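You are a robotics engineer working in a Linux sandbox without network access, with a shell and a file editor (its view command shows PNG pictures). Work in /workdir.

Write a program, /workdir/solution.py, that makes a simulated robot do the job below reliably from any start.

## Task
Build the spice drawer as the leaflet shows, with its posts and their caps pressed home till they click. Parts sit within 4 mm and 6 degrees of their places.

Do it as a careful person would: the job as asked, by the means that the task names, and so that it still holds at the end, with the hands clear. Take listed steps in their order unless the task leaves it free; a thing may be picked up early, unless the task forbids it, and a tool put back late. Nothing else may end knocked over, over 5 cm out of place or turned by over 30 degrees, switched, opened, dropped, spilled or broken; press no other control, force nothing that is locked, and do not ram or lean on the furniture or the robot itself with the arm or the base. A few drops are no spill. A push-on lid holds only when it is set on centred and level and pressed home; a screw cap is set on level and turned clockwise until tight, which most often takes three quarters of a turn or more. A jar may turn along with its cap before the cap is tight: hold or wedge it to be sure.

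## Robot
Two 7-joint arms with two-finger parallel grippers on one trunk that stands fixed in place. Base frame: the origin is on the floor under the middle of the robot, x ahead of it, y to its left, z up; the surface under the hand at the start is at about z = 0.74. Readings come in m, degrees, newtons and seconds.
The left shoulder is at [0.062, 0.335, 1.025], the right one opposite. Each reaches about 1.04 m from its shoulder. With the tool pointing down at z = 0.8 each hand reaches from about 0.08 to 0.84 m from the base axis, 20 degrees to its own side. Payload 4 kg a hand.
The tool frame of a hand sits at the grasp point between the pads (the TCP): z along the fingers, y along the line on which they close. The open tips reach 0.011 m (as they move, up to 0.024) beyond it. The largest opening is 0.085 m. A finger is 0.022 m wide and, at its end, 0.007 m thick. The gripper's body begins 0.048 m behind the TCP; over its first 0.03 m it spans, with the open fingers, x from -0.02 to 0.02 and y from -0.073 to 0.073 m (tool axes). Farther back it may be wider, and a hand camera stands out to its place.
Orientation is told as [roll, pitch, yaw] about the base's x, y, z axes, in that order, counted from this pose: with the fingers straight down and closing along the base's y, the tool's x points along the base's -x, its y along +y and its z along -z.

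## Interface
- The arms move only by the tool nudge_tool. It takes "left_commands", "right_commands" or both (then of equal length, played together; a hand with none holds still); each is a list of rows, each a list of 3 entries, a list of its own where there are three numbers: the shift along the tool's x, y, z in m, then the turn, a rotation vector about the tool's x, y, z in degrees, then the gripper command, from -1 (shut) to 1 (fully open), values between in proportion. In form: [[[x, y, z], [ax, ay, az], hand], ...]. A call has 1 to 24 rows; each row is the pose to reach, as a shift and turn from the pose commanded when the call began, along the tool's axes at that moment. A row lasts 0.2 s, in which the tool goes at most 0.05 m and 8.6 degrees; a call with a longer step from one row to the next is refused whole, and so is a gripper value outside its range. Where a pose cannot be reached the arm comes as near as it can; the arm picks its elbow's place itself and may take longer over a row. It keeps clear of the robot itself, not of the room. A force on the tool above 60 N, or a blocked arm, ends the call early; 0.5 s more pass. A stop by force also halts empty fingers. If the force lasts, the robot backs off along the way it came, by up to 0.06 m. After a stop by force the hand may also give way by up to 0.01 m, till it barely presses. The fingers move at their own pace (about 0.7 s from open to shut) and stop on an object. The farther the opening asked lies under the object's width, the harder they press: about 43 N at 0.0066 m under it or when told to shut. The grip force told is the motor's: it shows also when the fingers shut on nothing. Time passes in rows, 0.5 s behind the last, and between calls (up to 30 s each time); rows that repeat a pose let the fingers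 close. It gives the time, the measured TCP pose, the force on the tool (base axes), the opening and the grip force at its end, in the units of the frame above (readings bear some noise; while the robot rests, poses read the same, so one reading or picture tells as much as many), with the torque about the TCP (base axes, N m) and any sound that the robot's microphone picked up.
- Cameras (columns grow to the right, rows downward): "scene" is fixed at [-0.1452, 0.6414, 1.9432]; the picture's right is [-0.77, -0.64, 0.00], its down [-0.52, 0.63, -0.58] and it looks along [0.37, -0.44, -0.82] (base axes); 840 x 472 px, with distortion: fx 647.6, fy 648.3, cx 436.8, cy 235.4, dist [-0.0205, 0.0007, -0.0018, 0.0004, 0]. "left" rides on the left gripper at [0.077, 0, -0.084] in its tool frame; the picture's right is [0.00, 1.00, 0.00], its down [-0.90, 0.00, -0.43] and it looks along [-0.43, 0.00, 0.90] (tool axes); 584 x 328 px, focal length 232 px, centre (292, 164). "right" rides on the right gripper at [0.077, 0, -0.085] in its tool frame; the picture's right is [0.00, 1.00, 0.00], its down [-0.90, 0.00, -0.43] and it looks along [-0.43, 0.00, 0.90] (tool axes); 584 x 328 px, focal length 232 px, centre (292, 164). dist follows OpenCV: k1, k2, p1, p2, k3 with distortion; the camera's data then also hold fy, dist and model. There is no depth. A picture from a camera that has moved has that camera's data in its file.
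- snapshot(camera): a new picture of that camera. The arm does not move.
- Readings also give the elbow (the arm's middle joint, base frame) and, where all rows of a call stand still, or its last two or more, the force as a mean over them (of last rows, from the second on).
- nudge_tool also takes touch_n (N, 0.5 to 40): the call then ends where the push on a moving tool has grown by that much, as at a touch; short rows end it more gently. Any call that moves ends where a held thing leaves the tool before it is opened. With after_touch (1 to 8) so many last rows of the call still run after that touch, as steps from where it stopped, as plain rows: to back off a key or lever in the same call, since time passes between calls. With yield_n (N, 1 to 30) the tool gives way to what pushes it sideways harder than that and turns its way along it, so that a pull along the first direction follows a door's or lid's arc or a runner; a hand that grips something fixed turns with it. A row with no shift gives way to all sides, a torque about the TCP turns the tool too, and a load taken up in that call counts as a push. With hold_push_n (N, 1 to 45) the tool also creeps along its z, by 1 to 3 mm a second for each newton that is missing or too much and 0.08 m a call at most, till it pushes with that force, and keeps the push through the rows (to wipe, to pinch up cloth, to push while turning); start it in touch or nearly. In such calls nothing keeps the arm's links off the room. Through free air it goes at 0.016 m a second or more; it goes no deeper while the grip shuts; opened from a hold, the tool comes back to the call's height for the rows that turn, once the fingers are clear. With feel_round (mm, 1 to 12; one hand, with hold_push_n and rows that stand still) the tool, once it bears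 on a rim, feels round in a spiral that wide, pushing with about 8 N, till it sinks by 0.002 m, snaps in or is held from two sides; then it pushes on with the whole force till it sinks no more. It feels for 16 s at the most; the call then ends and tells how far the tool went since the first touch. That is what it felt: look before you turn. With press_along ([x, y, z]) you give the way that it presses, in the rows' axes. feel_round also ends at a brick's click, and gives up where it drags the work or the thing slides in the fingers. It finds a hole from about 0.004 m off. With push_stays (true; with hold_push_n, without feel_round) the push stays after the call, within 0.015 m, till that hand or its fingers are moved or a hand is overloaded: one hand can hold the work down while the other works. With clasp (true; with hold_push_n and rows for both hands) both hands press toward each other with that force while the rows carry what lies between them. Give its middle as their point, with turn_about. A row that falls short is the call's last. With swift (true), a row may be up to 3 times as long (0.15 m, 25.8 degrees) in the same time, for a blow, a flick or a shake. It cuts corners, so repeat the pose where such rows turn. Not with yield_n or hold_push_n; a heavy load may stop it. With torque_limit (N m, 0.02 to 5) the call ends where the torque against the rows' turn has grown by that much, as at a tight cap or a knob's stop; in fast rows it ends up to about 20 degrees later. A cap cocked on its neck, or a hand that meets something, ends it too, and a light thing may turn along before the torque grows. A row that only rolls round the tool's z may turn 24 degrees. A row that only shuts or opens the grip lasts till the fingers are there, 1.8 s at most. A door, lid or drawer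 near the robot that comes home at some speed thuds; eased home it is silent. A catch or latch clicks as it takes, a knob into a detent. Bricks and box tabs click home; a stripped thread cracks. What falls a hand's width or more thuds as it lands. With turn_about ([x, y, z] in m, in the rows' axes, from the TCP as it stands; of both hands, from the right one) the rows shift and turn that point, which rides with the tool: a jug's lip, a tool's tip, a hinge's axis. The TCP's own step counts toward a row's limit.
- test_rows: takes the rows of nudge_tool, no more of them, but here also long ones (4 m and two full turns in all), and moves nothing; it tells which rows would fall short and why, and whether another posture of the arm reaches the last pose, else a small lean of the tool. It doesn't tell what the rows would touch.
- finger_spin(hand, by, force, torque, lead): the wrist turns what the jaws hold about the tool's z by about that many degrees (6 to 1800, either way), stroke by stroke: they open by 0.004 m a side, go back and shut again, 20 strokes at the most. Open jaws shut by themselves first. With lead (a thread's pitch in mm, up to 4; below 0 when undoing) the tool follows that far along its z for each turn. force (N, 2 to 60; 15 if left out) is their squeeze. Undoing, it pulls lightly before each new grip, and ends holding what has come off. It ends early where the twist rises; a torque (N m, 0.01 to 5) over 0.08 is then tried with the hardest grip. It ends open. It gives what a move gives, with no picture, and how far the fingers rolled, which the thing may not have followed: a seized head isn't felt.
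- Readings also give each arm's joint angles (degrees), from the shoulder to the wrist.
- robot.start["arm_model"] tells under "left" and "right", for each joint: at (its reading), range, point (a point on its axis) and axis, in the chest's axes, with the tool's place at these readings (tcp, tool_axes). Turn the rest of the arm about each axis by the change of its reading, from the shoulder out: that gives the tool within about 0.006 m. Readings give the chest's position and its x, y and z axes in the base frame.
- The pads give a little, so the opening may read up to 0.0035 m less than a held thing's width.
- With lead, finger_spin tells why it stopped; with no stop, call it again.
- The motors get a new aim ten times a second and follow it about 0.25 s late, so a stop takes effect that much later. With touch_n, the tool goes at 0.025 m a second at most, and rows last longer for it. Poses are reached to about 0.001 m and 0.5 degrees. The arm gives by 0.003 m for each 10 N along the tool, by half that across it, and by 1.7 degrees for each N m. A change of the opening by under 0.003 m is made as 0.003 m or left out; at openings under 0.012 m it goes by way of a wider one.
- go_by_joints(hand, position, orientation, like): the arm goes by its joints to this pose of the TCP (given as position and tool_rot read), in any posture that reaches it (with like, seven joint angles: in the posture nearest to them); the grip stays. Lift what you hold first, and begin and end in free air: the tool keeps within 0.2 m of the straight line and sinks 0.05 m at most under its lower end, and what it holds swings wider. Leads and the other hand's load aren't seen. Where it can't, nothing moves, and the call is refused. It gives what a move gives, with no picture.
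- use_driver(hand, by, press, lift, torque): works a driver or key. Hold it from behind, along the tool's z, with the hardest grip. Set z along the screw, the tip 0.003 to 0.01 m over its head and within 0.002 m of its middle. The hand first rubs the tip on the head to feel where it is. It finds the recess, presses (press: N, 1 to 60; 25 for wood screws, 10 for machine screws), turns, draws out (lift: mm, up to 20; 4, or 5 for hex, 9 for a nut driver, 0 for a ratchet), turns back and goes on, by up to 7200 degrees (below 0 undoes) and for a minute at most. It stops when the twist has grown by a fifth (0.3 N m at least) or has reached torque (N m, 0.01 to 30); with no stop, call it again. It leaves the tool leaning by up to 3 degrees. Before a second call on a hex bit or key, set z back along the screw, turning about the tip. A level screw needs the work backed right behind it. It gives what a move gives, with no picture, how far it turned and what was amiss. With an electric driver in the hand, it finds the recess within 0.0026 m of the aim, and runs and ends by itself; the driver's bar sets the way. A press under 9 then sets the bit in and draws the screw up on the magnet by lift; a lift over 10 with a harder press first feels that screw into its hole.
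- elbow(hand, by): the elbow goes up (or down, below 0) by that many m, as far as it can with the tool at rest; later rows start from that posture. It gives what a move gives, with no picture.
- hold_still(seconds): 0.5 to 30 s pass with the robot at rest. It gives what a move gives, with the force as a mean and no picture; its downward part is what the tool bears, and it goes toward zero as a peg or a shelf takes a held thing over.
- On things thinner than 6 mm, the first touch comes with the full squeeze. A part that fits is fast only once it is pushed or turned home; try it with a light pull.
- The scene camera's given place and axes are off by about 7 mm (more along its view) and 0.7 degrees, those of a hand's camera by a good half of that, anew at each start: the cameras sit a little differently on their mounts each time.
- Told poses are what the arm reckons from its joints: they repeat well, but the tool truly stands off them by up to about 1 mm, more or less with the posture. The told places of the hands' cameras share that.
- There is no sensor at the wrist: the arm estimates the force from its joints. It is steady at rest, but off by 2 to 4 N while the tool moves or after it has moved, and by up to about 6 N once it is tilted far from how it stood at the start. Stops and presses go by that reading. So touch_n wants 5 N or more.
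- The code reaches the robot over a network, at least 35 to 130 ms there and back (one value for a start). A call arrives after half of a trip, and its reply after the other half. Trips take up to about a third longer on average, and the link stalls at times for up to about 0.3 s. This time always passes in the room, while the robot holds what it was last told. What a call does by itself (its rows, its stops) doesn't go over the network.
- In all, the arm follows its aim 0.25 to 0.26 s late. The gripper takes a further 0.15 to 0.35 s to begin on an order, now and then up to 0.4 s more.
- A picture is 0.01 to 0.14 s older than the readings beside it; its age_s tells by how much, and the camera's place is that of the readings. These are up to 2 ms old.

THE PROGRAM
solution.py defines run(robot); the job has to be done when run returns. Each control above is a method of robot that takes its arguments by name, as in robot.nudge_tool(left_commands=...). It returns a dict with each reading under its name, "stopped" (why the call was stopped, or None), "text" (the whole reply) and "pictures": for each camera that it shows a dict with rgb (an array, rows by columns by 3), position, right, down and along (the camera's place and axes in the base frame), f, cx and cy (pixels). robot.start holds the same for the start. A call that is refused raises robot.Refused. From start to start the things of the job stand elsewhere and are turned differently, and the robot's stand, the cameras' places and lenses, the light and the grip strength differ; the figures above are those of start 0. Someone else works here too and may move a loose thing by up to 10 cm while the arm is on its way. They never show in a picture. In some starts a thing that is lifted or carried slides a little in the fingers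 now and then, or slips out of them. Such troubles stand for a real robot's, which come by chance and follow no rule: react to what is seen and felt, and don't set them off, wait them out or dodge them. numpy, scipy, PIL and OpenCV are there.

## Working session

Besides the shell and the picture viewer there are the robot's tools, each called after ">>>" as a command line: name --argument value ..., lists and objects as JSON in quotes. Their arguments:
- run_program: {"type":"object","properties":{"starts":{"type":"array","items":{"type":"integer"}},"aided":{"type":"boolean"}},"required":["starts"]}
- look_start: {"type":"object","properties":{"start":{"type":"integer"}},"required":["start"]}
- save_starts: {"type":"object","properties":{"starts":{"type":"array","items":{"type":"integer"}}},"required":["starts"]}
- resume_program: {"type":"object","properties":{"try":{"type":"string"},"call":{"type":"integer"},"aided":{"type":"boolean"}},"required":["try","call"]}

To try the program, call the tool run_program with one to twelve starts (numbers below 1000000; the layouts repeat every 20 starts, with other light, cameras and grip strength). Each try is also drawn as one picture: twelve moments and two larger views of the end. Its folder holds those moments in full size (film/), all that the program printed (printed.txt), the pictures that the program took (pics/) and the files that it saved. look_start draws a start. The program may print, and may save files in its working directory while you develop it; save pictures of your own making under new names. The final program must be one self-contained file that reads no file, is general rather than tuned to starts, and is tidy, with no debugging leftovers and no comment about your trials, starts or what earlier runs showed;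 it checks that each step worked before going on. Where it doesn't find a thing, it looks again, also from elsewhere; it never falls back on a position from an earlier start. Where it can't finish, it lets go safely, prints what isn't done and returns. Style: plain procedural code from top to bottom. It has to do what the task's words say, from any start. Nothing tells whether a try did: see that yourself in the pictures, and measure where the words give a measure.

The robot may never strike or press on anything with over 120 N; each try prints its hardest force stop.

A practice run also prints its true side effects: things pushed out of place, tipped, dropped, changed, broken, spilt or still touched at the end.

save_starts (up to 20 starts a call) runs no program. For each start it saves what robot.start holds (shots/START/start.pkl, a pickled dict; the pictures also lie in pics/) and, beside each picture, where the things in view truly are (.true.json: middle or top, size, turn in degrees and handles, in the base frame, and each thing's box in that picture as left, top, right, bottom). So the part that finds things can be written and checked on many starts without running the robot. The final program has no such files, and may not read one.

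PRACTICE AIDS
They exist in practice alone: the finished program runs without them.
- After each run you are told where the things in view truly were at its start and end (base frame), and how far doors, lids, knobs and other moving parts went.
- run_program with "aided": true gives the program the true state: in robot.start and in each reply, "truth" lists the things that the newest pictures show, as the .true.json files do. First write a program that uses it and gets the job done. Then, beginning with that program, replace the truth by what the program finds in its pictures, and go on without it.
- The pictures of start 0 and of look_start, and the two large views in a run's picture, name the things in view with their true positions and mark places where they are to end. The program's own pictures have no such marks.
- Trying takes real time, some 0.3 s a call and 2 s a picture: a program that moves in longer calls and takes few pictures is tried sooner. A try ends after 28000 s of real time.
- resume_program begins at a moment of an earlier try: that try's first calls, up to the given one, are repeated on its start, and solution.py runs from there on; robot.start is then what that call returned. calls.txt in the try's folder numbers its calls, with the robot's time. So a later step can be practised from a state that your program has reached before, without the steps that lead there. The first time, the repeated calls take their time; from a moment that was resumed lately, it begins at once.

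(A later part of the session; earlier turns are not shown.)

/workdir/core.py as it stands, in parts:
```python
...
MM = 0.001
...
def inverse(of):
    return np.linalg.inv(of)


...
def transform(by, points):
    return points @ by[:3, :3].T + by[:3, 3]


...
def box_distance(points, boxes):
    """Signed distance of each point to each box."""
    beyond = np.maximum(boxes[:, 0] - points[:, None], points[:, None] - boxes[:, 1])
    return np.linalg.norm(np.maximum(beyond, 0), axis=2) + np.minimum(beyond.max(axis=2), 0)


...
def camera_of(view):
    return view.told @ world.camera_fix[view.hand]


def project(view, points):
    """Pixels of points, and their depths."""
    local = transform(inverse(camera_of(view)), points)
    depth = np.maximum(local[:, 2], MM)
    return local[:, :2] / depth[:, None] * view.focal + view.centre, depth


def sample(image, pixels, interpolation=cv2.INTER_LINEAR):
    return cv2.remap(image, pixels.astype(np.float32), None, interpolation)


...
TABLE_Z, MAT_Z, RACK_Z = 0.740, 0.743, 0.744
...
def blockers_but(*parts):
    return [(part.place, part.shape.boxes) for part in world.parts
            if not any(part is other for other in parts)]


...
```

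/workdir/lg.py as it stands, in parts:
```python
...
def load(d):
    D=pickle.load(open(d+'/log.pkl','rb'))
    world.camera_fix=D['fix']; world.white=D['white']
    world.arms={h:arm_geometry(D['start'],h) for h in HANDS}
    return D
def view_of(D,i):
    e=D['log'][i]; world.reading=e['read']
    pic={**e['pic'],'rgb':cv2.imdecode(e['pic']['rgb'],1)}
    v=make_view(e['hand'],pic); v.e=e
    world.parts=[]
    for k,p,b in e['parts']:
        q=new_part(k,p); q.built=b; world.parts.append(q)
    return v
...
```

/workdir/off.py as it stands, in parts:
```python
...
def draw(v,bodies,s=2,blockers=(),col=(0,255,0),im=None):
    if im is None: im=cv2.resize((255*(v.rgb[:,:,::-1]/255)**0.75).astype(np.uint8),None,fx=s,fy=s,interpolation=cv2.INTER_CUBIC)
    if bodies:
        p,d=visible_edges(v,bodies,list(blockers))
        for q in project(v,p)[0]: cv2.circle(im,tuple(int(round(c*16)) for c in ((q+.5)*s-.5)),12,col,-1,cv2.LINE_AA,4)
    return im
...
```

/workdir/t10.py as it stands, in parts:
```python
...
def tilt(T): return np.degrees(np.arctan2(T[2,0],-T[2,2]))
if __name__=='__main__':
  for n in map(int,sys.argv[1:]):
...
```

>>> run_program --starts '[80,81,82,83,84,85,86,87,88,89,90,91]' --aided true

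```text
start 80: the program ran to its end; ended at 458 s after 262 calls; force stops 0; side effects: none; picture: runs/018_start80/film.png
truly, at the start (base frame, m): drawer bottom middle [0.485, 0.0, 0.751], turned -90.0 degrees; drawer front middle [0.465, 0.218, 0.777], turned 0.0 degrees; drawer back middle [0.465, 0.278, 0.777], turned -180.0 degrees; drawer side middle [0.545, -0.215, 0.777], turned 0.0 degrees; long rail middle [0.43, 0.392, 0.747], turned 0.0 degrees; short rail middle [0.323, 0.017, 0.747], turned -99.0 degrees; drawer side middle [0.545, -0.26, 0.777], turned 0.0 degrees; long rail middle [0.444, 0.482, 0.747], turned 179.0 degrees; short rail middle [0.315, -0.273, 0.747], turned 82.0 degrees; short divider middle [0.545, -0.305, 0.773], turned 0.0 degrees; short divider middle [0.545, -0.35, 0.773], turned 0.0 degrees; short divider middle [0.545, -0.395, 0.773], turned 0.0 degrees; long divider middle [0.465, 0.33, 0.773], turned 0.0 degrees; corner post middle [0.405, -0.22, 0.796], turned -90.0 degrees; corner post middle [0.405, -0.28, 0.796], turned -90.0 degrees; corner post middle [0.405, -0.34, 0.796], turned -90.0 degrees
truly, at the end (base frame, m): drawer bottom middle [0.485, 0.0, 0.751], turned -90.0 degrees; drawer front middle [0.465, 0.218, 0.777], turned 0.0 degrees; drawer back middle [0.465, 0.278, 0.777], turned -180.0 degrees; drawer side middle [0.545, -0.215, 0.777], turned 0.0 degrees; long rail middle [0.43, 0.392, 0.747], turned 0.0 degrees; short rail middle [0.323, 0.017, 0.747], turned -99.0 degrees; drawer side middle [0.545, -0.26, 0.777], turned 0.0 degrees; long rail middle [0.444, 0.482, 0.747], turned 179.0 degrees; short rail middle [0.313, -0.277, 0.747], turned 84.0 degrees; short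 divider middle [0.545, -0.305, 0.773], turned 0.0 degrees; short divider middle [0.545, -0.35, 0.773], turned 0.0 degrees; short divider middle [0.545, -0.395, 0.773], turned 0.0 degrees; long divider middle [0.465, 0.33, 0.773], turned 0.0 degrees; corner post middle [0.327, -0.177, 0.752], turned 151.0 degrees; corner post middle [0.406, -0.28, 0.796], turned -89.0 degrees; corner post middle [0.571, -0.136, 0.799], turned -90.0 degrees
FAILED Trouble('a place is out of reach') 2

start 81: the program ran to its end; ended at 387 s after 215 calls; force stops 0; side effects: none; picture: runs/018_start81/film.png
truly, at the start (base frame, m): drawer bottom middle [0.553, 0.04, 0.751], turned -115.0 degrees; drawer front middle [0.474, 0.556, 0.773], turned -172.0 degrees; drawer back middle [0.515, 0.328, 0.777], turned -180.0 degrees; drawer side middle [0.595, -0.165, 0.777], turned 0.0 degrees; long rail middle [0.649, 0.433, 0.747], turned -174.0 degrees; short rail middle [0.341, 0.153, 0.747], turned -95.0 degrees; drawer side middle [0.595, -0.21, 0.777], turned 0.0 degrees; long rail middle [0.541, 0.483, 0.747], turned -3.0 degrees; short rail middle [0.372, -0.081, 0.747], turned -89.0 degrees; short divider middle [0.595, -0.255, 0.773], turned 0.0 degrees; short divider middle [0.595, -0.3, 0.773], turned 0.0 degrees; short divider middle [0.595, -0.345, 0.773], turned 0.0 degrees; long divider middle [0.515, 0.38, 0.773], turned 0.0 degrees; corner post middle [0.455, -0.17, 0.796], turned -90.0 degrees; corner post middle [0.455, -0.23, 0.796], turned -90.0 degrees; corner post middle [0.455, -0.29, 0.796], turned -90.0 degrees
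truly, at the end (base frame, m): drawer bottom middle [0.553, 0.04, 0.751], turned -115.0 degrees; drawer front middle [0.474, 0.556, 0.773], turned -172.0 degrees; drawer back middle [0.515, 0.328, 0.777], turned -180.0 degrees; drawer side middle [0.595, -0.165, 0.777], turned 0.0 degrees; short rail middle [0.341, 0.153, 0.747], turned -95.0 degrees; drawer side middle [0.595, -0.21, 0.777], turned 0.0 degrees; long rail middle [0.541, 0.483, 0.747], turned -3.0 degrees; short rail middle [0.372, -0.081, 0.747], turned -89.0 degrees; short divider middle [0.595, -0.255, 0.773], turned 0.0 degrees; short divider middle [0.595, -0.3, 0.773], turned 0.0 degrees; short divider middle [0.595, -0.345, 0.773], turned 0.0 degrees; long divider middle [0.515, 0.38, 0.773], turned 0.0 degrees; corner post middle [0.689, 0.127, 0.799], turned -115.0 degrees; corner post middle [0.504, 0.047, 0.811], turned -100.0 degrees; corner post middle [0.455, -0.29, 0.796], turned -90.0 degrees; corner post middle [0.574, -0.12, 0.799], turned -115.0 degrees
FAILED Trouble('a place is out of reach') 3

start 82: the program ran to its end; ended at 402 s after 220 calls; force stops 0; side effects: none; picture: runs/018_start82/film.png
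truly, at the start (base frame, m): drawer bottom middle [0.585, -0.046, 0.751], turned -86.0 degrees; drawer front middle [0.565, 0.168, 0.777], turned 0.0 degrees; drawer back middle [0.565, 0.228, 0.777], turned -180.0 degrees; drawer side middle [0.645, -0.265, 0.777], turned 0.0 degrees; long rail middle [0.633, 0.327, 0.747], turned -6.0 degrees; short rail middle [0.408, 0.08, 0.747], turned -92.0 degrees; drawer side middle [0.645, -0.31, 0.777], turned 0.0 degrees; long rail middle [0.619, 0.498, 0.747], turned -23.0 degrees; short rail middle [0.393, -0.188, 0.747], turned -102.0 degrees; short divider middle [0.645, -0.355, 0.773], turned 0.0 degrees; short divider middle [0.645, -0.4, 0.773], turned 0.0 degrees; short divider middle [0.645, -0.445, 0.773], turned 0.0 degrees; long divider middle [0.565, 0.28, 0.773], turned 0.0 degrees; corner post middle [0.505, -0.27, 0.796], turned -90.0 degrees; corner post middle [0.505, -0.33, 0.796], turned -90.0 degrees; corner post middle [0.505, -0.39, 0.796], turned -90.0 degrees
truly, at the end (base frame, m): drawer bottom middle [0.586, -0.046, 0.751], turned -86.0 degrees; drawer front middle [0.565, 0.168, 0.777], turned 0.0 degrees; drawer back middle [0.565, 0.228, 0.777], turned -180.0 degrees; drawer side middle [0.645, -0.265, 0.777], turned 0.0 degrees; long rail middle [0.633, 0.327, 0.747], turned -6.0 degrees; short rail middle [0.408, 0.08, 0.747], turned -92.0 degrees; drawer side middle [0.645, -0.31, 0.777], turned 0.0 degrees; long rail middle [0.619, 0.498, 0.747], turned -23.0 degrees; short rail middle [0.393, -0.188, 0.747], turned -102.0 degrees; short divider middle [0.645, -0.355, 0.773], turned 0.0 degrees; short divider middle [0.645, -0.4, 0.773], turned 0.0 degrees; short divider middle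 [0.645, -0.445, 0.773], turned 0.0 degrees; long divider middle [0.565, 0.28, 0.773], turned 0.0 degrees; corner post middle [0.505, -0.27, 0.796], turned -90.0 degrees; corner post middle [0.434, -0.183, 0.752], turned 7.0 degrees; corner post middle [0.662, 0.095, 0.799], turned -176.0 degrees
FAILED Trouble('a place is out of reach') 3

start 83: the program ran to its end; ended at 489 s after 274 calls; force stops 0; side effects: none; picture: runs/018_start83/film.png
truly, at the start (base frame, m): drawer bottom middle [0.527, 0.099, 0.751], turned -90.0 degrees; drawer front middle [0.515, 0.318, 0.777], turned 0.0 degrees; drawer back middle [0.515, 0.378, 0.777], turned -180.0 degrees; drawer side middle [0.595, -0.115, 0.777], turned 0.0 degrees; long rail middle [0.456, 0.648, 0.747], turned 46.0 degrees; short rail middle [0.329, 0.194, 0.747], turned -94.0 degrees; drawer side middle [0.595, -0.16, 0.777], turned 0.0 degrees; long rail middle [0.56, 0.491, 0.747], turned -177.0 degrees; short rail middle [0.342, 0.015, 0.747], turned -112.0 degrees; short divider middle [0.595, -0.205, 0.773], turned 0.0 degrees; short divider middle [0.595, -0.25, 0.773], turned 0.0 degrees; short divider middle [0.571, -0.332, 0.769], turned -10.0 degrees; long divider middle [0.515, 0.43, 0.773], turned 0.0 degrees; corner post middle [0.455, -0.12, 0.796], turned -90.0 degrees; corner post middle [0.455, -0.18, 0.796], turned -90.0 degrees; corner post middle [0.455, -0.24, 0.796], turned -90.0 degrees
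truly, at the end (base frame, m): drawer bottom middle [0.527, 0.099, 0.751], turned -90.0 degrees; drawer front middle [0.557, 0.096, 0.775], turned -124.0 degrees; drawer back middle [0.515, 0.378, 0.777], turned -180.0 degrees; drawer side middle [0.595, -0.115, 0.777], turned 0.0 degrees; long rail middle [0.456, 0.648, 0.747], turned 46.0 degrees; short rail middle [0.329, 0.194, 0.747], turned -94.0 degrees; drawer side middle [0.595, -0.16, 0.777], turned 0.0 degrees; long rail middle [0.56, 0.491, 0.747], turned -177.0 degrees; short rail middle [0.342, 0.015, 0.747], turned -112.0 degrees; short divider middle [0.595, -0.205, 0.773], turned 0.0 degrees; short divider middle [0.595, -0.25, 0.773], turned 0.0 degrees; short divider middle [0.569, -0.356, 0.742], turned 1.0 degrees; long divider middle [0.515, 0.43, 0.773], turned 0.0 degrees; corner post middle [0.613, 0.235, 0.799], turned -90.0 degrees; corner post middle [0.613, -0.037, 0.799], turned -90.0 degrees; corner post middle [0.502, -0.286, 0.754], turned 92.0 degrees
FAILED Trouble('a place is out of reach') 3

start 84: the program ran to its end; ended at 415 s after 220 calls; force stops 0; side effects: none; picture: runs/018_start84/film.png
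truly, at the start (base frame, m): drawer bottom middle [0.535, -0.05, 0.751], turned -90.0 degrees; drawer front middle [0.515, 0.168, 0.777], turned 0.0 degrees; drawer back middle [0.515, 0.228, 0.777], turned -180.0 degrees; drawer side middle [0.588, -0.233, 0.773], turned 1.0 degrees; long rail middle [0.478, 0.353, 0.747], turned 16.0 degrees; short rail middle [0.359, 0.041, 0.747], turned -88.0 degrees; drawer side middle [0.587, -0.31, 0.777], turned 0.0 degrees; long rail middle [0.469, 0.462, 0.747], turned -168.0 degrees; short rail middle [0.409, -0.001, 0.747], turned 90.0 degrees; short divider middle [0.595, -0.355, 0.773], turned 0.0 degrees; short divider middle [0.595, -0.4, 0.773], turned 0.0 degrees; short divider middle [0.595, -0.445, 0.773], turned 0.0 degrees; long divider middle [0.515, 0.28, 0.773], turned 0.0 degrees; corner post middle [0.455, -0.27, 0.796], turned -90.0 degrees; corner post middle [0.455, -0.33, 0.796], turned -90.0 degrees; corner post middle [0.455, -0.39, 0.796], turned -90.0 degrees
truly, at the end (base frame, m): drawer bottom middle [0.535, -0.05, 0.751], turned -90.0 degrees; drawer front middle [0.515, 0.168, 0.777], turned 0.0 degrees; drawer back middle [0.515, 0.228, 0.777], turned -180.0 degrees; drawer side middle [0.588, -0.233, 0.773], turned 1.0 degrees; long rail middle [0.478, 0.353, 0.747], turned 16.0 degrees; short rail middle [0.359, 0.041, 0.747], turned -88.0 degrees; drawer side middle [0.588, -0.308, 0.777], turned 0.0 degrees; long rail middle [0.469, 0.462, 0.747], turned -168.0 degrees; short rail middle [0.409, -0.001, 0.747], turned 90.0 degrees; short divider middle [0.609, -0.354, 0.773], turned 0.0 degrees; short divider middle [0.595, -0.4, 0.773], turned 0.0 degrees; short divider middle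 [0.595, -0.445, 0.773], turned 0.0 degrees; long divider middle [0.515, 0.28, 0.773], turned 0.0 degrees; corner post middle [0.576, -0.012, 0.811], turned -90.0 degrees; corner post middle [0.455, -0.33, 0.796], turned -87.0 degrees; corner post middle [0.505, -0.343, 0.771], turned -68.0 degrees
FAILED Trouble('a place is out of reach') 2

start 85: the program ran to its end; ended at 968 s after 533 calls; force stops 0; side effects: none; picture: runs/018_start85/film.png
truly, at the start (base frame, m): drawer bottom middle [0.659, 0.016, 0.751], turned 2.0 degrees; drawer front middle [0.615, 0.168, 0.777], turned 0.0 degrees; drawer back middle [0.615, 0.228, 0.777], turned -180.0 degrees; drawer side middle [0.695, -0.265, 0.777], turned 0.0 degrees; long rail middle [0.615, 0.335, 0.747], turned 0.0 degrees; short rail middle [0.451, 0.202, 0.747], turned -94.0 degrees; drawer side middle [0.695, -0.31, 0.777], turned 0.0 degrees; long rail middle [0.655, 0.472, 0.747], turned 1.0 degrees; short rail middle [0.439, -0.182, 0.747], turned -83.0 degrees; short divider middle [0.695, -0.355, 0.773], turned 0.0 degrees; short divider middle [0.695, -0.4, 0.773], turned 0.0 degrees; short divider middle [0.695, -0.445, 0.773], turned 0.0 degrees; long divider middle [0.615, 0.28, 0.773], turned 0.0 degrees; corner post middle [0.555, -0.27, 0.796], turned -90.0 degrees; corner post middle [0.555, -0.33, 0.796], turned -90.0 degrees; corner post middle [0.555, -0.39, 0.796], turned -90.0 degrees
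truly, at the end (base frame, m): drawer bottom middle [0.636, 0.012, 0.751], turned -4.0 degrees; drawer front middle [0.6, 0.137, 0.756], turned -10.0 degrees; drawer back middle [0.626, 0.203, 0.768], turned 179.0 degrees; drawer side middle [0.695, -0.265, 0.777], turned 0.0 degrees; long rail middle [0.615, 0.335, 0.747], turned 0.0 degrees; short rail middle [0.451, 0.202, 0.747], turned -94.0 degrees; drawer side middle [0.547, 0.017, 0.762], turned 62.0 degrees; long rail middle [0.655, 0.472, 0.747], turned 2.0 degrees; short rail middle [0.439, -0.182, 0.747], turned -83.0 degrees; short divider middle [0.696, -0.355, 0.773], turned 0.0 degrees; short divider middle [0.712, -0.18, 0.745], turned -12.0 degrees; short divider middle [0.696, -0.428, 0.791], turned 5.0 degrees; long divider middle [0.666, 0.033, 0.792], turned 2.0 degrees; corner post middle [0.766, -0.082, 0.799], turned 176.0 degrees; corner post middle [0.505, 0.106, 0.799], turned -94.0 degrees; corner post middle [0.777, 0.089, 0.799], turned 177.0 degrees
DONE 5

start 86: the program ran to its end; ended at 872 s after 527 calls; force stops 0; side effects: none; picture: runs/018_start86/film.png
truly, at the start (base frame, m): drawer bottom middle [0.679, 0.062, 0.751], turned 77.0 degrees; drawer front middle [0.615, 0.268, 0.777], turned 0.0 degrees; drawer back middle [0.615, 0.328, 0.777], turned -180.0 degrees; drawer side middle [0.69, -0.14, 0.773], turned 3.0 degrees; long rail middle [0.631, 0.435, 0.747], turned 1.0 degrees; short rail middle [0.449, 0.14, 0.747], turned 83.0 degrees; drawer side middle [0.695, -0.21, 0.777], turned 0.0 degrees; long rail middle [0.537, 0.594, 0.747], turned -54.0 degrees; short rail middle [0.474, -0.053, 0.747], turned -89.0 degrees; short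 divider middle [0.695, -0.255, 0.773], turned 0.0 degrees; short divider middle [0.695, -0.3, 0.773], turned 0.0 degrees; short divider middle [0.787, -0.368, 0.769], turned 21.0 degrees; long divider middle [0.615, 0.38, 0.773], turned 0.0 degrees; corner post middle [0.555, -0.17, 0.796], turned -90.0 degrees; corner post middle [0.555, -0.23, 0.796], turned -90.0 degrees; corner post middle [0.555, -0.29, 0.796], turned -90.0 degrees
truly, at the end (base frame, m): drawer bottom middle [0.679, 0.062, 0.751], turned 77.0 degrees; drawer front middle [0.531, 0.176, 0.772], turned -37.0 degrees; drawer back middle [0.615, 0.33, 0.777], turned -180.0 degrees; drawer side middle [0.684, -0.125, 0.768], turned -1.0 degrees; long rail middle [0.631, 0.435, 0.747], turned 1.0 degrees; short rail middle [0.45, 0.139, 0.747], turned 83.0 degrees; drawer side middle [0.764, -0.18, 0.763], turned 3.0 degrees; long rail middle [0.592, 0.13, 0.777], turned -99.0 degrees; short rail middle [0.474, -0.053, 0.747], turned -89.0 degrees; short divider middle [0.676, 0.041, 0.788], turned -12.0 degrees; short divider middle [0.671, 0.001, 0.761], turned -11.0 degrees; short divider middle [0.773, -0.173, 0.794], turned 5.0 degrees; long divider middle [0.651, 0.234, 0.814], turned -58.0 degrees; corner post middle [0.793, 0.175, 0.799], turned -13.0 degrees; corner post middle [0.564, -0.051, 0.799], turned -103.0 degrees; corner post middle [0.626, 0.214, 0.799], turned -103.0 degrees
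DONE 5

start 87: the program ran to its end; ended at 524 s after 295 calls; force stops 0; side effects: none; picture: runs/018_start87/film.png
truly, at the start (base frame, m): drawer bottom middle [0.535, -0.1, 0.751], turned -90.0 degrees; drawer front middle [0.515, 0.118, 0.777], turned 0.0 degrees; drawer back middle [0.515, 0.178, 0.777], turned -180.0 degrees; drawer side middle [0.595, -0.315, 0.777], turned 0.0 degrees; long rail middle [0.594, 0.273, 0.747], turned -6.0 degrees; short rail middle [0.342, -0.119, 0.747], turned -99.0 degrees; drawer side middle [0.595, -0.36, 0.777], turned 0.0 degrees; long rail middle [0.58, 0.373, 0.747], turned 10.0 degrees; short rail middle [0.396, -0.169, 0.747], turned -85.0 degrees; short divider middle [0.595, -0.405, 0.773], turned 0.0 degrees; short divider middle [0.595, -0.45, 0.773], turned 0.0 degrees; short divider middle [0.555, -0.541, 0.769], turned 3.0 degrees; long divider middle [0.515, 0.23, 0.773], turned 0.0 degrees; corner post middle [0.455, -0.32, 0.796], turned -90.0 degrees; corner post middle [0.455, -0.38, 0.796], turned -90.0 degrees; corner post middle [0.455, -0.44, 0.796], turned -90.0 degrees
truly, at the end (base frame, m): drawer bottom middle [0.535, -0.1, 0.751], turned -90.0 degrees; drawer front middle [0.497, 0.057, 0.791], turned -25.0 degrees; drawer back middle [0.515, 0.178, 0.777], turned -180.0 degrees; drawer side middle [0.595, -0.315, 0.777], turned 0.0 degrees; long rail middle [0.594, 0.273, 0.747], turned -6.0 degrees; short rail middle [0.342, -0.119, 0.747], turned -99.0 degrees; drawer side middle [0.595, -0.36, 0.777], turned 0.0 degrees; long rail middle [0.58, 0.373, 0.747], turned 10.0 degrees; short rail middle [0.396, -0.169, 0.747], turned -85.0 degrees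; short divider middle [0.595, -0.405, 0.773], turned 0.0 degrees; short divider middle [0.595, -0.45, 0.773], turned 0.0 degrees; short divider middle [0.555, -0.541, 0.769], turned 3.0 degrees; long divider middle [0.515, 0.23, 0.773], turned 0.0 degrees; corner post middle [0.621, -0.236, 0.799], turned -90.0 degrees; corner post middle [0.621, 0.036, 0.799], turned -90.0 degrees; corner post middle [0.449, 0.036, 0.799], turned -90.0 degrees
FAILED Trouble('a place is out of reach') 5

start 88: the program ran to its end; ended at 977 s after 642 calls; force stops 0; side effects: none; picture: runs/018_start88/film.png
truly, at the start (base frame, m): drawer bottom middle [0.537, -0.002, 0.751], turned -90.0 degrees; drawer front middle [0.628, 0.502, 0.773], turned 167.0 degrees; drawer back middle [0.515, 0.278, 0.777], turned -180.0 degrees; drawer side middle [0.595, -0.215, 0.777], turned 0.0 degrees; long rail middle [0.53, 0.38, 0.747], turned -3.0 degrees; short rail middle [0.355, 0.222, 0.747], turned -87.0 degrees; drawer side middle [0.595, -0.26, 0.777], turned 0.0 degrees; long rail middle [0.56, 0.426, 0.747], turned 1.0 degrees; short rail middle [0.349, 0.035, 0.747], turned -114.0 degrees; short divider middle [0.595, -0.305, 0.773], turned 0.0 degrees; short divider middle [0.595, -0.35, 0.773], turned 0.0 degrees; short divider middle [0.595, -0.395, 0.773], turned 0.0 degrees; long divider middle [0.515, 0.33, 0.773], turned 0.0 degrees; corner post middle [0.455, -0.22, 0.796], turned -90.0 degrees; corner post middle [0.455, -0.28, 0.796], turned -90.0 degrees; corner post middle [0.455, -0.34, 0.796], turned -90.0 degrees
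truly, at the end (base frame, m): drawer bottom middle [0.537, -0.002, 0.751], turned -90.0 degrees; drawer front middle [0.443, -0.002, 0.792], turned -90.0 degrees; drawer back middle [0.62, -0.002, 0.792], turned 90.0 degrees; drawer side middle [0.537, -0.137, 0.792], turned 0.0 degrees; long rail middle [0.514, 0.301, 0.769], turned -21.0 degrees; short rail middle [0.355, 0.222, 0.747], turned -87.0 degrees; drawer side middle [0.536, 0.135, 0.792], turned 0.0 degrees; long rail middle [0.615, 0.054, 0.832], turned -77.0 degrees; short rail middle [0.349, 0.035, 0.747], turned -114.0 degrees; short divider middle [0.536, -0.001, 0.788], turned 0.0 degrees; short divider middle [0.536, -0.066, 0.788], turned 0.0 degrees; short divider middle [0.536, 0.063, 0.788], turned 0.0 degrees; long divider middle [0.536, -0.001, 0.788], turned -90.0 degrees; corner post middle [0.451, 0.134, 0.799], turned -90.0 degrees; corner post middle [0.623, -0.138, 0.799], turned -90.0 degrees; corner post middle [0.623, 0.134, 0.799], turned -90.0 degrees
FAILED Trouble('a place is out of reach') 13

start 89: the program ran to its end; ended at 1141 s after 697 calls; force stops 0; side effects: none; picture: runs/018_start89/film.png
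truly, at the start (base frame, m): drawer bottom middle [0.635, 0.0, 0.751], turned -90.0 degrees; drawer front middle [0.615, 0.218, 0.777], turned 0.0 degrees; drawer back middle [0.615, 0.278, 0.777], turned -180.0 degrees; drawer side middle [0.699, -0.186, 0.773], turned -2.0 degrees; long rail middle [0.628, 0.426, 0.747], turned -8.0 degrees; short rail middle [0.502, 0.091, 0.747], turned -90.0 degrees; drawer side middle [0.695, -0.26, 0.777], turned 0.0 degrees; long rail middle [0.575, 0.553, 0.747], turned -13.0 degrees; short rail middle [0.475, -0.118, 0.747], turned -65.0 degrees; short divider middle [0.695, -0.305, 0.773], turned 0.0 degrees; short divider middle [0.695, -0.35, 0.773], turned 0.0 degrees; short divider middle [0.695, -0.395, 0.773], turned 0.0 degrees; long divider middle [0.615, 0.33, 0.773], turned 0.0 degrees; corner post middle [0.555, -0.22, 0.796], turned -90.0 degrees; corner post middle [0.555, -0.28, 0.796], turned -90.0 degrees; corner post middle [0.555, -0.34, 0.796], turned -90.0 degrees
truly, at the end (base frame, m): drawer bottom middle [0.635, 0.0, 0.751], turned -90.0 degrees; drawer front middle [0.541, 0.0, 0.792], turned -90.0 degrees; drawer back middle [0.719, 0.0, 0.792], turned 90.0 degrees; drawer side middle [0.636, 0.136, 0.792], turned 0.0 degrees; long rail middle [0.597, 0.008, 0.796], turned -84.0 degrees; short rail middle [0.636, 0.098, 0.804], turned -42.0 degrees; drawer side middle [0.635, -0.135, 0.792], turned 0.0 degrees; long rail middle [0.672, 0.211, 0.801], turned -72.0 degrees; short divider middle [0.668, -0.028, 0.801], turned -5.0 degrees; short divider middle [0.684, -0.274, 0.791], turned 0.0 degrees; short divider middle [0.691, -0.394, 0.773], turned 0.0 degrees; long divider middle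 [0.614, 0.331, 0.773], turned 0.0 degrees; corner post middle [0.721, -0.136, 0.799], turned -90.0 degrees; corner post middle [0.721, 0.136, 0.799], turned -90.0 degrees; corner post middle [0.549, 0.136, 0.799], turned -90.0 degrees; corner post middle [0.549, -0.136, 0.799], turned -90.0 degrees
DONE 9

start 90: the program ran to its end; ended at 505 s after 291 calls; force stops 0; side effects: none; picture: runs/018_start90/film.png
truly, at the start (base frame, m): drawer bottom middle [0.535, 0.0, 0.751], turned -90.0 degrees; drawer front middle [0.515, 0.217, 0.777], turned 0.0 degrees; drawer back middle [0.515, 0.278, 0.777], turned -180.0 degrees; drawer side middle [0.595, -0.215, 0.777], turned 0.0 degrees; long rail middle [0.501, 0.375, 0.747], turned -2.0 degrees; short rail middle [0.335, 0.134, 0.747], turned 87.0 degrees; drawer side middle [0.595, -0.26, 0.777], turned 0.0 degrees; long rail middle [0.509, 0.529, 0.747], turned -136.0 degrees; short rail middle [0.352, -0.107, 0.747], turned 92.0 degrees; short divider middle [0.6, -0.305, 0.773], turned -1.0 degrees; short divider middle [0.595, -0.35, 0.773], turned 0.0 degrees; short divider middle [0.595, -0.395, 0.773], turned 0.0 degrees; long divider middle [0.515, 0.33, 0.773], turned 0.0 degrees; corner post middle [0.455, -0.22, 0.796], turned -90.0 degrees; corner post middle [0.455, -0.28, 0.796], turned -90.0 degrees; corner post middle [0.455, -0.34, 0.796], turned -90.0 degrees
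truly, at the end (base frame, m): drawer bottom middle [0.535, 0.0, 0.751], turned -90.0 degrees; drawer front middle [0.398, 0.053, 0.755], turned -54.0 degrees; drawer back middle [0.515, 0.278, 0.777], turned -180.0 degrees; drawer side middle [0.595, -0.215, 0.777], turned 0.0 degrees; long rail middle [0.501, 0.375, 0.747], turned -2.0 degrees; short rail middle [0.332, 0.134, 0.747], turned 87.0 degrees; drawer side middle [0.595, -0.26, 0.777], turned 0.0 degrees; long rail middle [0.509, 0.529, 0.747], turned -136.0 degrees; short rail middle [0.352, -0.107, 0.747], turned 92.0 degrees; short divider middle [0.6, -0.305, 0.773], turned -1.0 degrees; short divider middle [0.595, -0.35, 0.773], turned 0.0 degrees; short divider middle [0.595, -0.395, 0.773], turned 0.0 degrees; long divider middle [0.515, 0.33, 0.773], turned 0.0 degrees; corner post middle [0.449, 0.136, 0.799], turned -90.0 degrees; corner post middle [0.449, -0.136, 0.799], turned -90.0 degrees; corner post middle [0.621, 0.136, 0.799], turned -90.0 degrees
FAILED Trouble('a place is out of reach') 5

start 91: the program ran to its end; ended at 1317 s after 819 calls; force stops 0; side effects: none; picture: runs/018_start91/film.png
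truly, at the start (base frame, m): drawer bottom middle [0.688, -0.031, 0.751], turned -82.0 degrees; drawer front middle [0.615, 0.168, 0.777], turned 0.0 degrees; drawer back middle [0.615, 0.228, 0.777], turned -180.0 degrees; drawer side middle [0.695, -0.265, 0.777], turned 0.0 degrees; long rail middle [0.654, 0.362, 0.747], turned -4.0 degrees; short rail middle [0.473, 0.043, 0.747], turned -122.0 degrees; drawer side middle [0.695, -0.235, 0.773], turned 0.0 degrees; long rail middle [0.656, 0.461, 0.747], turned 167.0 degrees; short rail middle [0.481, -0.159, 0.747], turned -82.0 degrees; short divider middle [0.695, -0.355, 0.773], turned 0.0 degrees; short divider middle [0.695, -0.4, 0.773], turned 0.0 degrees; short divider middle [0.695, -0.445, 0.773], turned 0.0 degrees; long divider middle [0.615, 0.28, 0.773], turned 0.0 degrees; corner post middle [0.555, -0.27, 0.796], turned -90.0 degrees; corner post middle [0.555, -0.33, 0.796], turned -90.0 degrees; corner post middle [0.555, -0.39, 0.796], turned -90.0 degrees
truly, at the end (base frame, m): drawer bottom middle [0.688, -0.031, 0.751], turned -82.0 degrees; drawer front middle [0.596, -0.046, 0.792], turned -82.0 degrees; drawer back middle [0.771, -0.02, 0.792], turned 98.0 degrees; drawer side middle [0.708, -0.166, 0.792], turned 8.0 degrees; long rail middle [0.654, 0.361, 0.747], turned -4.0 degrees; short rail middle [0.657, -0.119, 0.829], turned -162.0 degrees; drawer side middle [0.669, 0.104, 0.792], turned 8.0 degrees; long rail middle [0.657, 0.461, 0.747], turned 167.0 degrees; short rail middle [0.444, -0.086, 0.747], turned -82.0 degrees; short divider middle [0.689, -0.033, 0.788], turned 8.0 degrees; short divider middle [0.68, 0.032, 0.788], turned 8.0 degrees; short divider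 middle [0.697, -0.097, 0.788], turned 8.0 degrees; long divider middle [0.661, 0.043, 0.824], turned -69.0 degrees; corner post middle [0.754, 0.116, 0.799], turned -82.0 degrees; corner post middle [0.584, 0.091, 0.799], turned -81.0 degrees; corner post middle [0.793, -0.153, 0.799], turned -172.0 degrees
FAILED Trouble('a place is out of reach') 12
```

```bash
cd /workdir; for s in 80 81 87 91; do tail -3 runs/018_start$s/replies.txt | cut -c1-330; done; grep -h -c DROP runs/018_*/debug.txt | tr '\n' ' '; grep -h '!!\|TROUBLE' runs/018_*/debug.txt | cut -c1-170
```

```text
258 453.9 go_by right [0.4372, -0.3727, 0.9299] [-0.2, -0.3, -1.6] [0.01, -0.11, -0.07] 0.0847 0.1 
260 456.8 go_by right [0.3783, -0.3406, 0.9245] [-1.0, -2.9, 1.2] [0.45, 0.03, 0.05] 0.0847 0.1 
262 458.3 nudge right [0.4025, -0.3329, 0.9183] [-1.1, -2.3, 0.5] [0.32, 0.04, 0.23] 0.0847 0.1 
211 379.9 go_by left [0.534, 0.0961, 0.9243] [-0.7, -1.2, 0.2] [0.19, -0.07, 0.1] 0.0848 0.1 
213 385.2 go_by left [0.4763, 0.1275, 0.9135] [-0.4, -0.4, -0.3] [-0.01, 0.06, -0.11] 0.0848 0.1 
215 387.0 nudge left [0.4271, 0.2736, 0.9107] [-0.1, -1.1, 1.8] [0.22, 0.07, 0.04] 0.0848 0.1 
291 517.3 go_by left [0.5199, 0.1115, 0.9243] [0.3, -0.6, -1.7] [0.01, -0.07, 0.08] 0.0853 0.1 
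293 522.6 go_by left [0.4625, 0.1424, 0.9138] [1.5, 0.2, -2.3] [-0.09, 0.12, -0.39] 0.0853 0.1 
295 524.4 nudge left [0.4222, 0.2894, 0.9104] [0.4, 0.2, -1.1] [0.0, -0.11, -0.01] 0.0853 0.0 
815 1312.3 go_by right [0.54, -0.3486, 0.9299] [1.6, -1.5, -1.2] [0.13, 0.22, -0.09] 0.0852 0.1 
817 1315.5 go_by right [0.4822, -0.3168, 0.9238] [2.6, -0.4, -2.8] [-0.13, 0.15, -0.18] 0.0852 0.0 
819 1317.4 nudge right [0.4264, -0.332, 0.9158] [1.6, -1.4, -2.1] [0.05, -0.03, 0.02] 0.0852 0.2 
2 0 0 1 1 8 8 0 1 8 0 7    !! 152 282.7 stopped in row 5 (right hand): the held thing left the tool; the commanded pose is now the measured one []
 282.7 TROUBLE the fingers do not hold the part
   !! 182 332.4 stopped in row 5 (left hand): the held thing left the tool; the commanded pose is now the measured one []
 332.4 TROUBLE the fingers do not hold the part
   !! 214 381.0 None ['heard: thud']
   !! 248 437.6 None ['heard: thud']
   !! 201 363.6 None ['heard: thud']
   !! 205 374.1 None ['heard: thud']
   !! 191 338.0 stopped in row 6 (right hand): the held thing left the tool; the commanded pose is now the measured one []
 338.0 TROUBLE the fingers do not hold the part
   !! 221 392.1 None ['heard: thud']
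   !! 145 278.6 stopped in row 4 (right hand): the held thing left the tool; the commanded pose is now the measured one []
 278.6 TROUBLE the fingers do not hold the part
   !! 174 327.5 None ['heard: thud']
   !! 206 392.1 None ['heard: thud']
   !! 386 700.1 stopped in row 5 (right hand): the held thing left the tool; the commanded pose is now the measured one []
 700.1 TROUBLE the fingers do not hold the part
   !! 418 763.0 None ['heard: thud']
   !! 449 814.0 None ['heard: thud']
   !! 485 881.8 None ['heard: thud']
   !! 279 452.8 None ['heard: thud']
   !! 407 657.7 None ['heard: thud']
   !! 440 705.9 None ['heard: thud']
   !! 282 505.4 None ['heard: thud']
   !! 629 959.4 None ['heard: thud']
   !! 455 722.5 None ['heard: thud']
1094.5 TROUBLE the short rail is not where it was
   !! 734 1165.9 None ['heard: thud']
   !! 770 1235.2 None ['heard: thud']
   !! 804 1292.7 None ['heard: thud']
```

```bash
cd /workdir; export OMP_NUM_THREADS=1 OPENBLAS_NUM_THREADS=1; cat > dr.py <<'EOF'
from lg import *
def drops(pat='runs/018_*'):
    for d in sorted(glob.glob(pat)):
        D=load(d)
        for j,n in enumerate([n for n in D['notes'] if n['tag']=='drop']): yield d[-2:]+'.%d'%j,D,n
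if __name__=='__main__':
    ims=[]
    for name,D,n in drops():
        v=view_of(D,n['first']); im=(255*(v.rgb[:,:,::-1]/255)**0.75).astype(np.uint8)[20:290,110:470].copy()
        cv2.putText(im,name+' '+n['kind'],(3,14),0,0.5,(0,255,255),1); ims.append(im)
    ims+=[ims[0]*0]*(-len(ims)%5)
    rows=[np.hstack(ims[i:i+5]) for i in range(0,len(ims),5)]
    cv2.imwrite('o.png',np.vstack(rows[:4])); cv2.imwrite('o1.png',np.vstack(rows[4:]))
EOF
python3 dr.py
```

```text
(no output)
```

View /workdir/o.png

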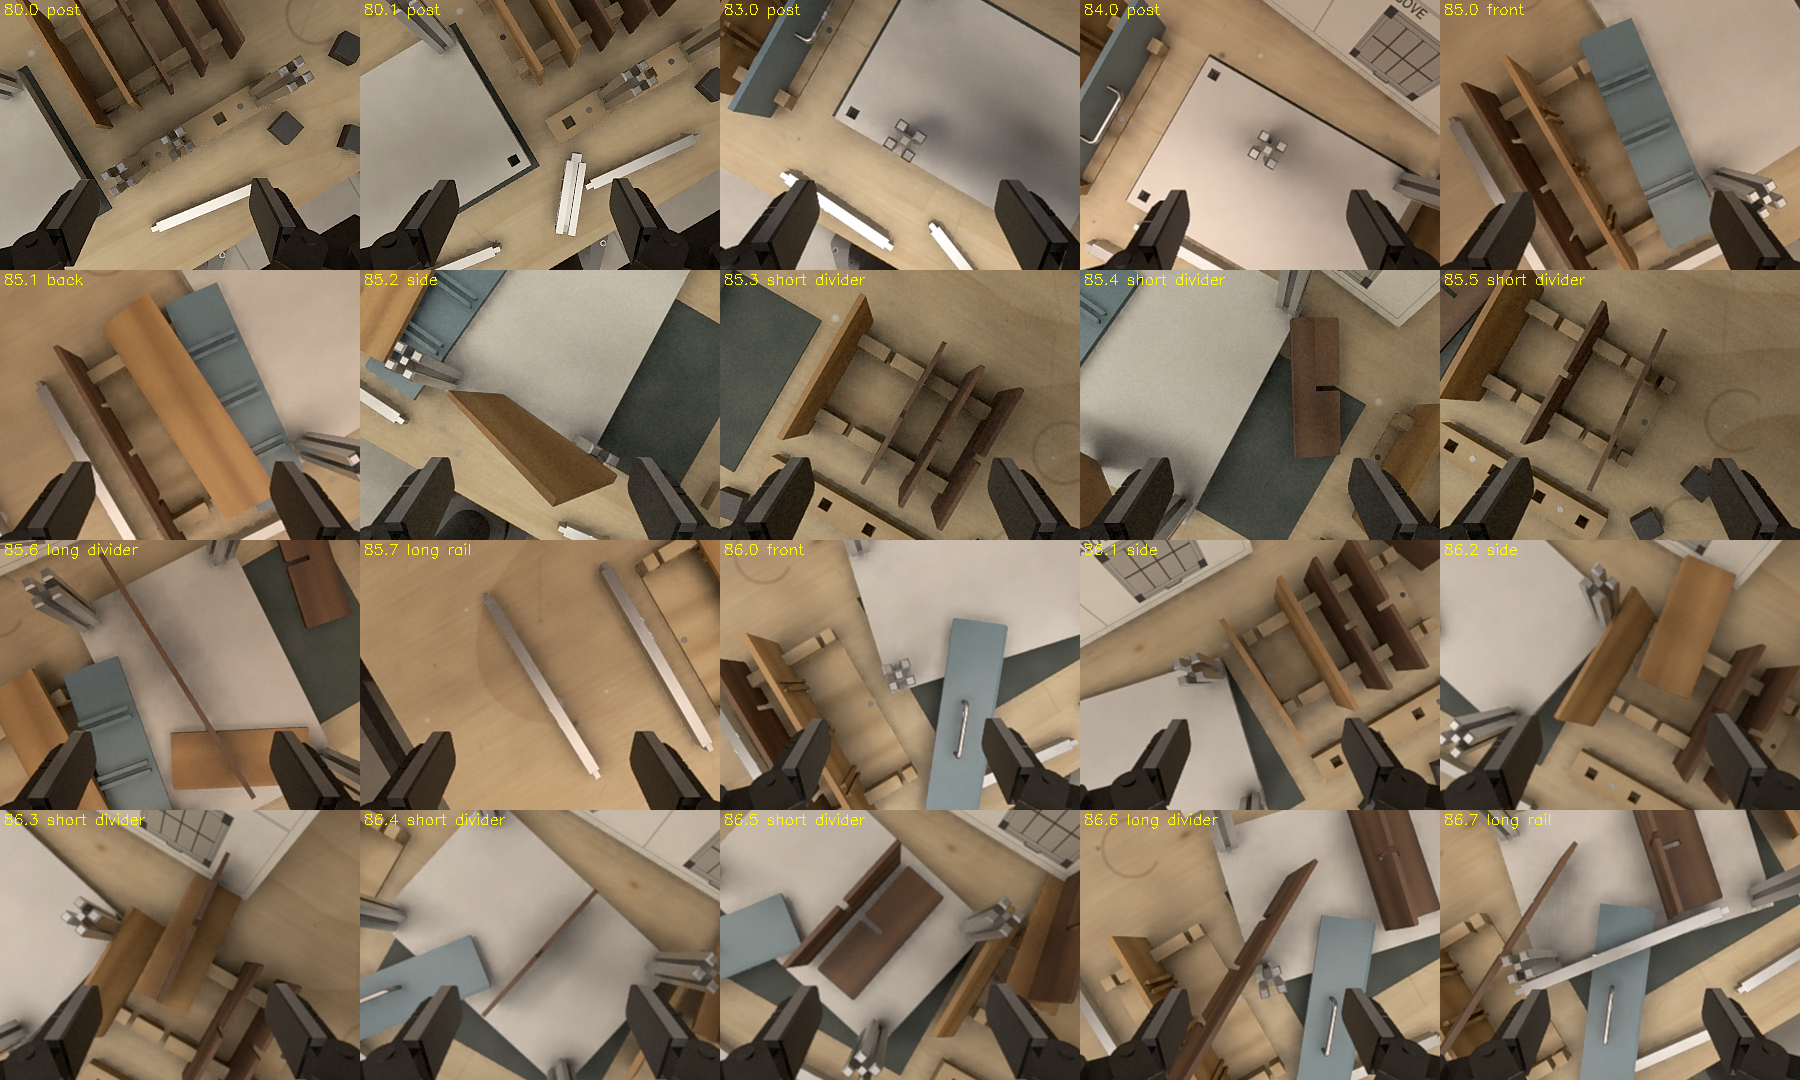

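View /workdir/o1.png

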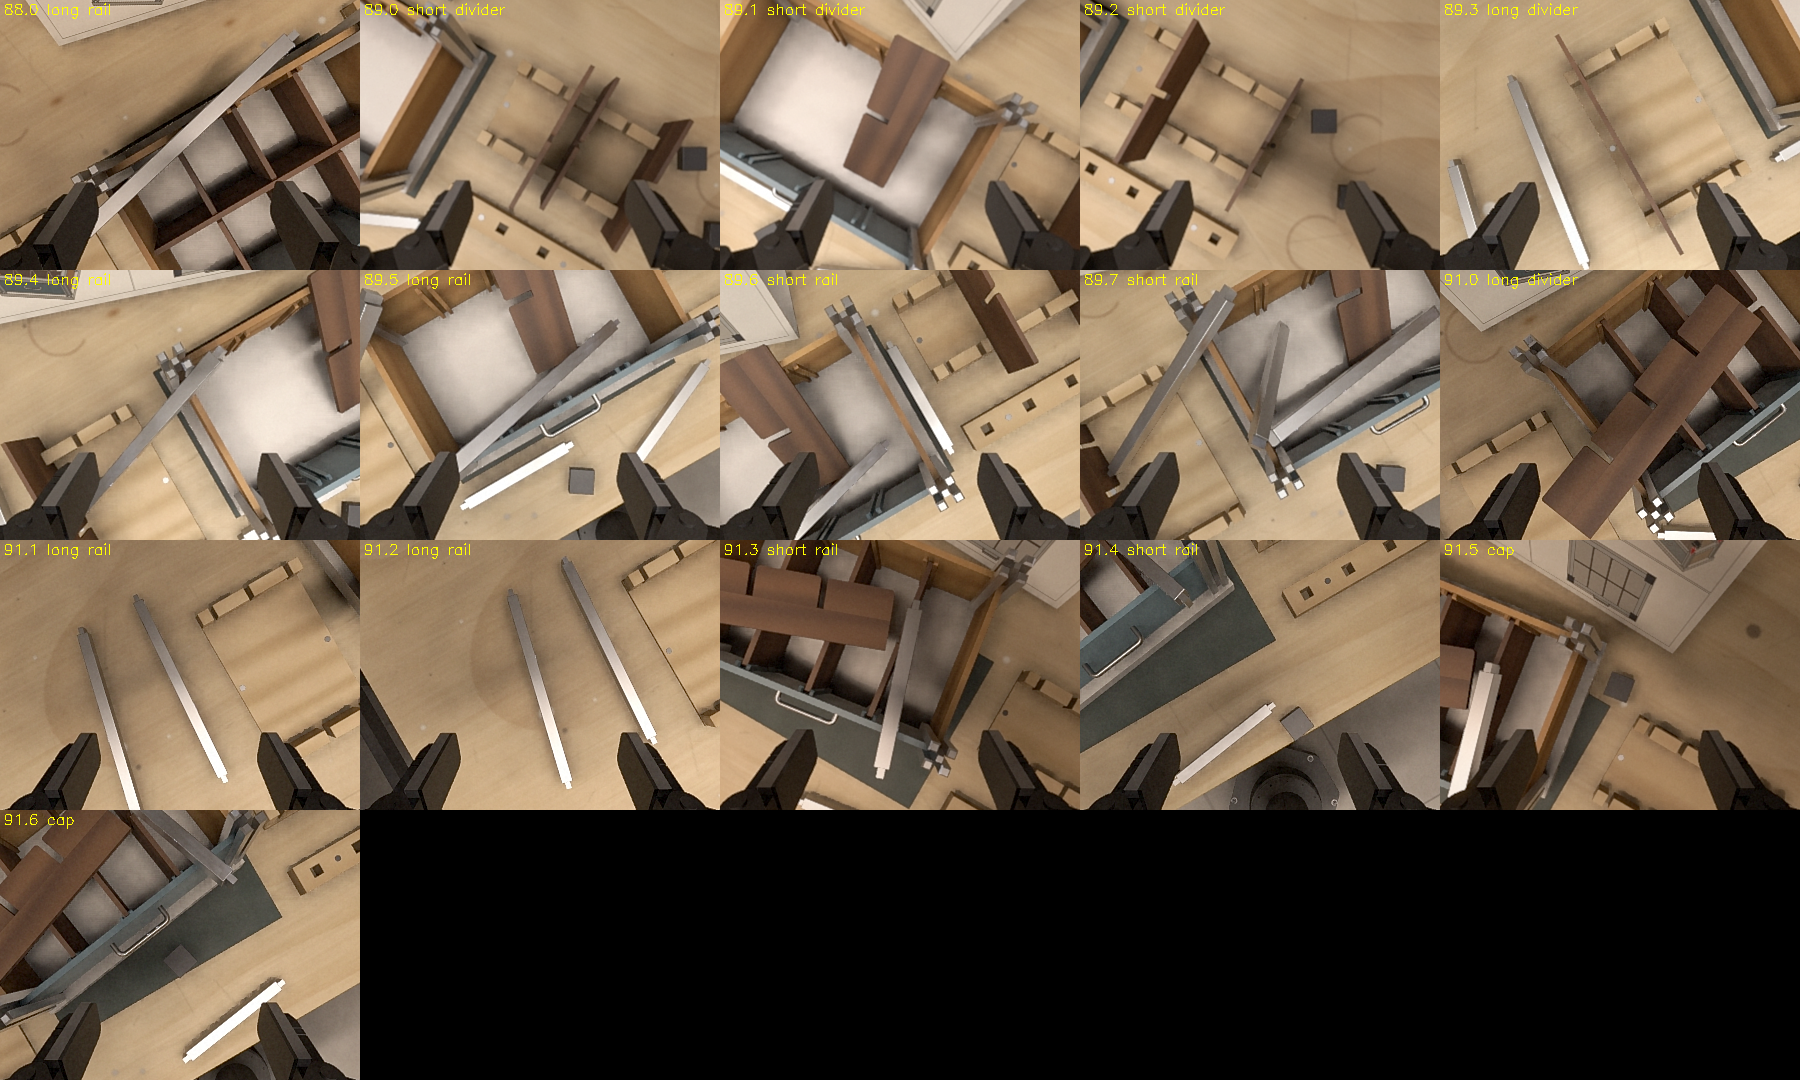

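```bash
cd /workdir; export OMP_NUM_THREADS=1 OPENBLAS_NUM_THREADS=1; cat > fnd.py <<'EOF'
from core import *
from itertools import combinations

def straight_edges(view):
    """The rays to both ends of each straight edge in the picture."""
    logs = np.log(view.rgb + 25)
    detector = cv2.createLineSegmentDetector(scale=1.0, quant=1.5)
    found = []
    for channel in (100 * logs.mean(2) - 320, 250 * (logs[..., 0] - logs[..., 1]) + 100):
        lines = detector.detect(np.uint8(np.clip(cv2.GaussianBlur(channel, (0, 0), 0.8), 0, 255)))[0]
        found += [] if lines is None else list(lines.reshape(-1, 2, 2))
    ends = np.array([line for line in found if np.linalg.norm(line[0] - line[1]) > 14]).reshape(-1, 2, 2)
    return np.dstack([(ends - view.centre) / view.focal, np.ones((len(ends), 2))]) @ camera_of(view)[:3, :3].T


def support_along(view, points, directions):
    """How clearly the view shows edges at these points (any array of them) that run these ways."""
    shape = points.shape[:-1]
    pixels = project(view, points.reshape(-1, 3))[0]
    steps = project(view, (points + MM * directions).reshape(-1, 3))[0] - pixels
    x, y = steps.T
    field = sample(view.edges, pixels.reshape(-1, shape[-1], 2)).reshape(-1, 2)
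    return ((field[:, 0] * (y * y - x * x) - field[:, 1] * 2 * x * y) / (x * x + y * y + 1e-9)).reshape(shape)


def lines_in_space(views):
    """Both ends of the straight edges that several views agree on and no known part explains."""
    seen = [(camera_of(view)[:3, 3], straight_edges(view)) for view in views]
    lines = []
    for (eye, rays), (other_eye, other_rays) in combinations(seen, 2):
        planes = np.cross(other_rays[:, 0], other_rays[:, 1])
        planes /= np.linalg.norm(planes, axis=1, keepdims=True)
        offsets = planes @ (other_eye - eye)
        depths = offsets[:, None, None] / (np.einsum("ok,nek->one", planes, rays) + 1e-12)
        ends = eye + depths[..., None] * rays
        keep = (np.abs(ends[..., 2] - TABLE_Z - 0.078) < 0.082).all(2) & (np.abs(offsets) > 0.025)[:, None]
        middles = ends.mean(2) - other_eye
        keep &= (np.cross(other_rays[:, None, 0], middles) * np.cross(middles, other_rays[:, None, 1])).sum(2) > 0
        lines.append(ends[keep])
    lines = np.concatenate(lines)
    spans = lines[:, 1] - lines[:, 0]
    lengths = np.linalg.norm(spans, axis=1)
    points = lines[:, :1] + np.linspace(0.05, 0.95, 8)[:, None] * spans[:, None]
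    score = np.mean([support_along(view, points, (spans / lengths[:, None])[:, None]) for view in views], axis=(0, 2))
    lines, points, score, lengths = (each[score > 0.3] for each in (lines, points, score, lengths))
    for place, boxes in blockers_but():
        near = box_distance(transform(inverse(place), points.reshape(-1, 3)), boxes).min(1) < 2 * MM
        score[near.reshape(-1, 8).mean(1) > 0.7] = 0
    kept = []
    merit = score * lengths ** 0.3
    while merit.max(initial=0) > 0 and len(kept) < 200:
        best = lines[merit.argmax()]
        kept.append(best)
        way = (best[1] - best[0]) / np.linalg.norm(best[1] - best[0])
        along = (lines.mean(1) - best.mean(0)) @ way
        merit[(np.linalg.norm(np.cross(lines - best[0], way), axis=2).max(1) < 2.5 * MM)
              & (np.abs(along) < np.linalg.norm(best[1] - best[0]) * 0.6)] = 0
    return np.array(kept).reshape(-1, 2, 3)
EOF
cat > t31.py <<'EOF'
from dr import *
from fnd import *
ims=[]
for name,D,n in drops():
    if name not in sys.argv[1:]: continue
    V=[view_of(D,i) for i in range(n['first'],n['last'])]
    t=time.time(); L=lines_in_space(V); print(name,len(L),[len(straight_edges(v)) for v in V],time.time()-t)
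    im=draw(V[0],[],2)
    for l in L:
        p=(project(V[0],l)[0]+.5)*2-.5; h=np.clip((l[:,2].mean()-.74)/.11,0,1)
        cv2.line(im,np.int32(p[0]),np.int32(p[1]),(int(255*(1-h)),int(255*h),255*(h>.5)),1,cv2.LINE_AA)
    ims.append(im[:,150:1000])
cv2.imwrite('o.png',np.vstack([np.hstack(ims[:2]),np.hstack(ims[2:])]))
EOF
python3 t31.py 84.0 88.0 89.4 91.6
```

```text
Traceback (most recent call last):
  File "/workdir/t31.py", line 7, in <module>
    t=time.time(); L=lines_in_space(V); print(name,len(L),[len(straight_edges(v)) for v in V],time.time()-t)
                     ~~~~~~~~~~~~~~^^^
  File "/workdir/fnd.py", line 44, in lines_in_space
    score = np.mean([support_along(view, points, (spans / lengths[:, None])[:, None]) for view in views], axis=(0, 2))
                     ~~~~~~~~~~~~~^^^^^^^^^^^^^^^^^^^^^^^^^^^^^^^^^^^^^^^^^^^^^^^^^^^
  File "/workdir/fnd.py", line 22, in support_along
    field = sample(view.edges, pixels.reshape(-1, shape[-1], 2)).reshape(-1, 2)
            ~~~~~~^^^^^^^^^^^^^^^^^^^^^^^^^^^^^^^^^^^^^^^^^^^^^^
  File "/workdir/core.py", line 410, in sample
    return cv2.remap(image, pixels.astype(np.float32), None, interpolation)
           ~~~~~~~~~^^^^^^^^^^^^^^^^^^^^^^^^^^^^^^^^^^^^^^^^^^^^^^^^^^^^^^^
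cv2.error: OpenCV(4.12.0) /io/opencv/modules/imgproc/src/imgwarp.cpp:1713: error: (-215:Assertion failed) dst.cols < SHRT_MAX && dst.rows < SHRT_MAX && src.cols < SHRT_MAX && src.rows < SHRT_MAX in function 'remap'
```

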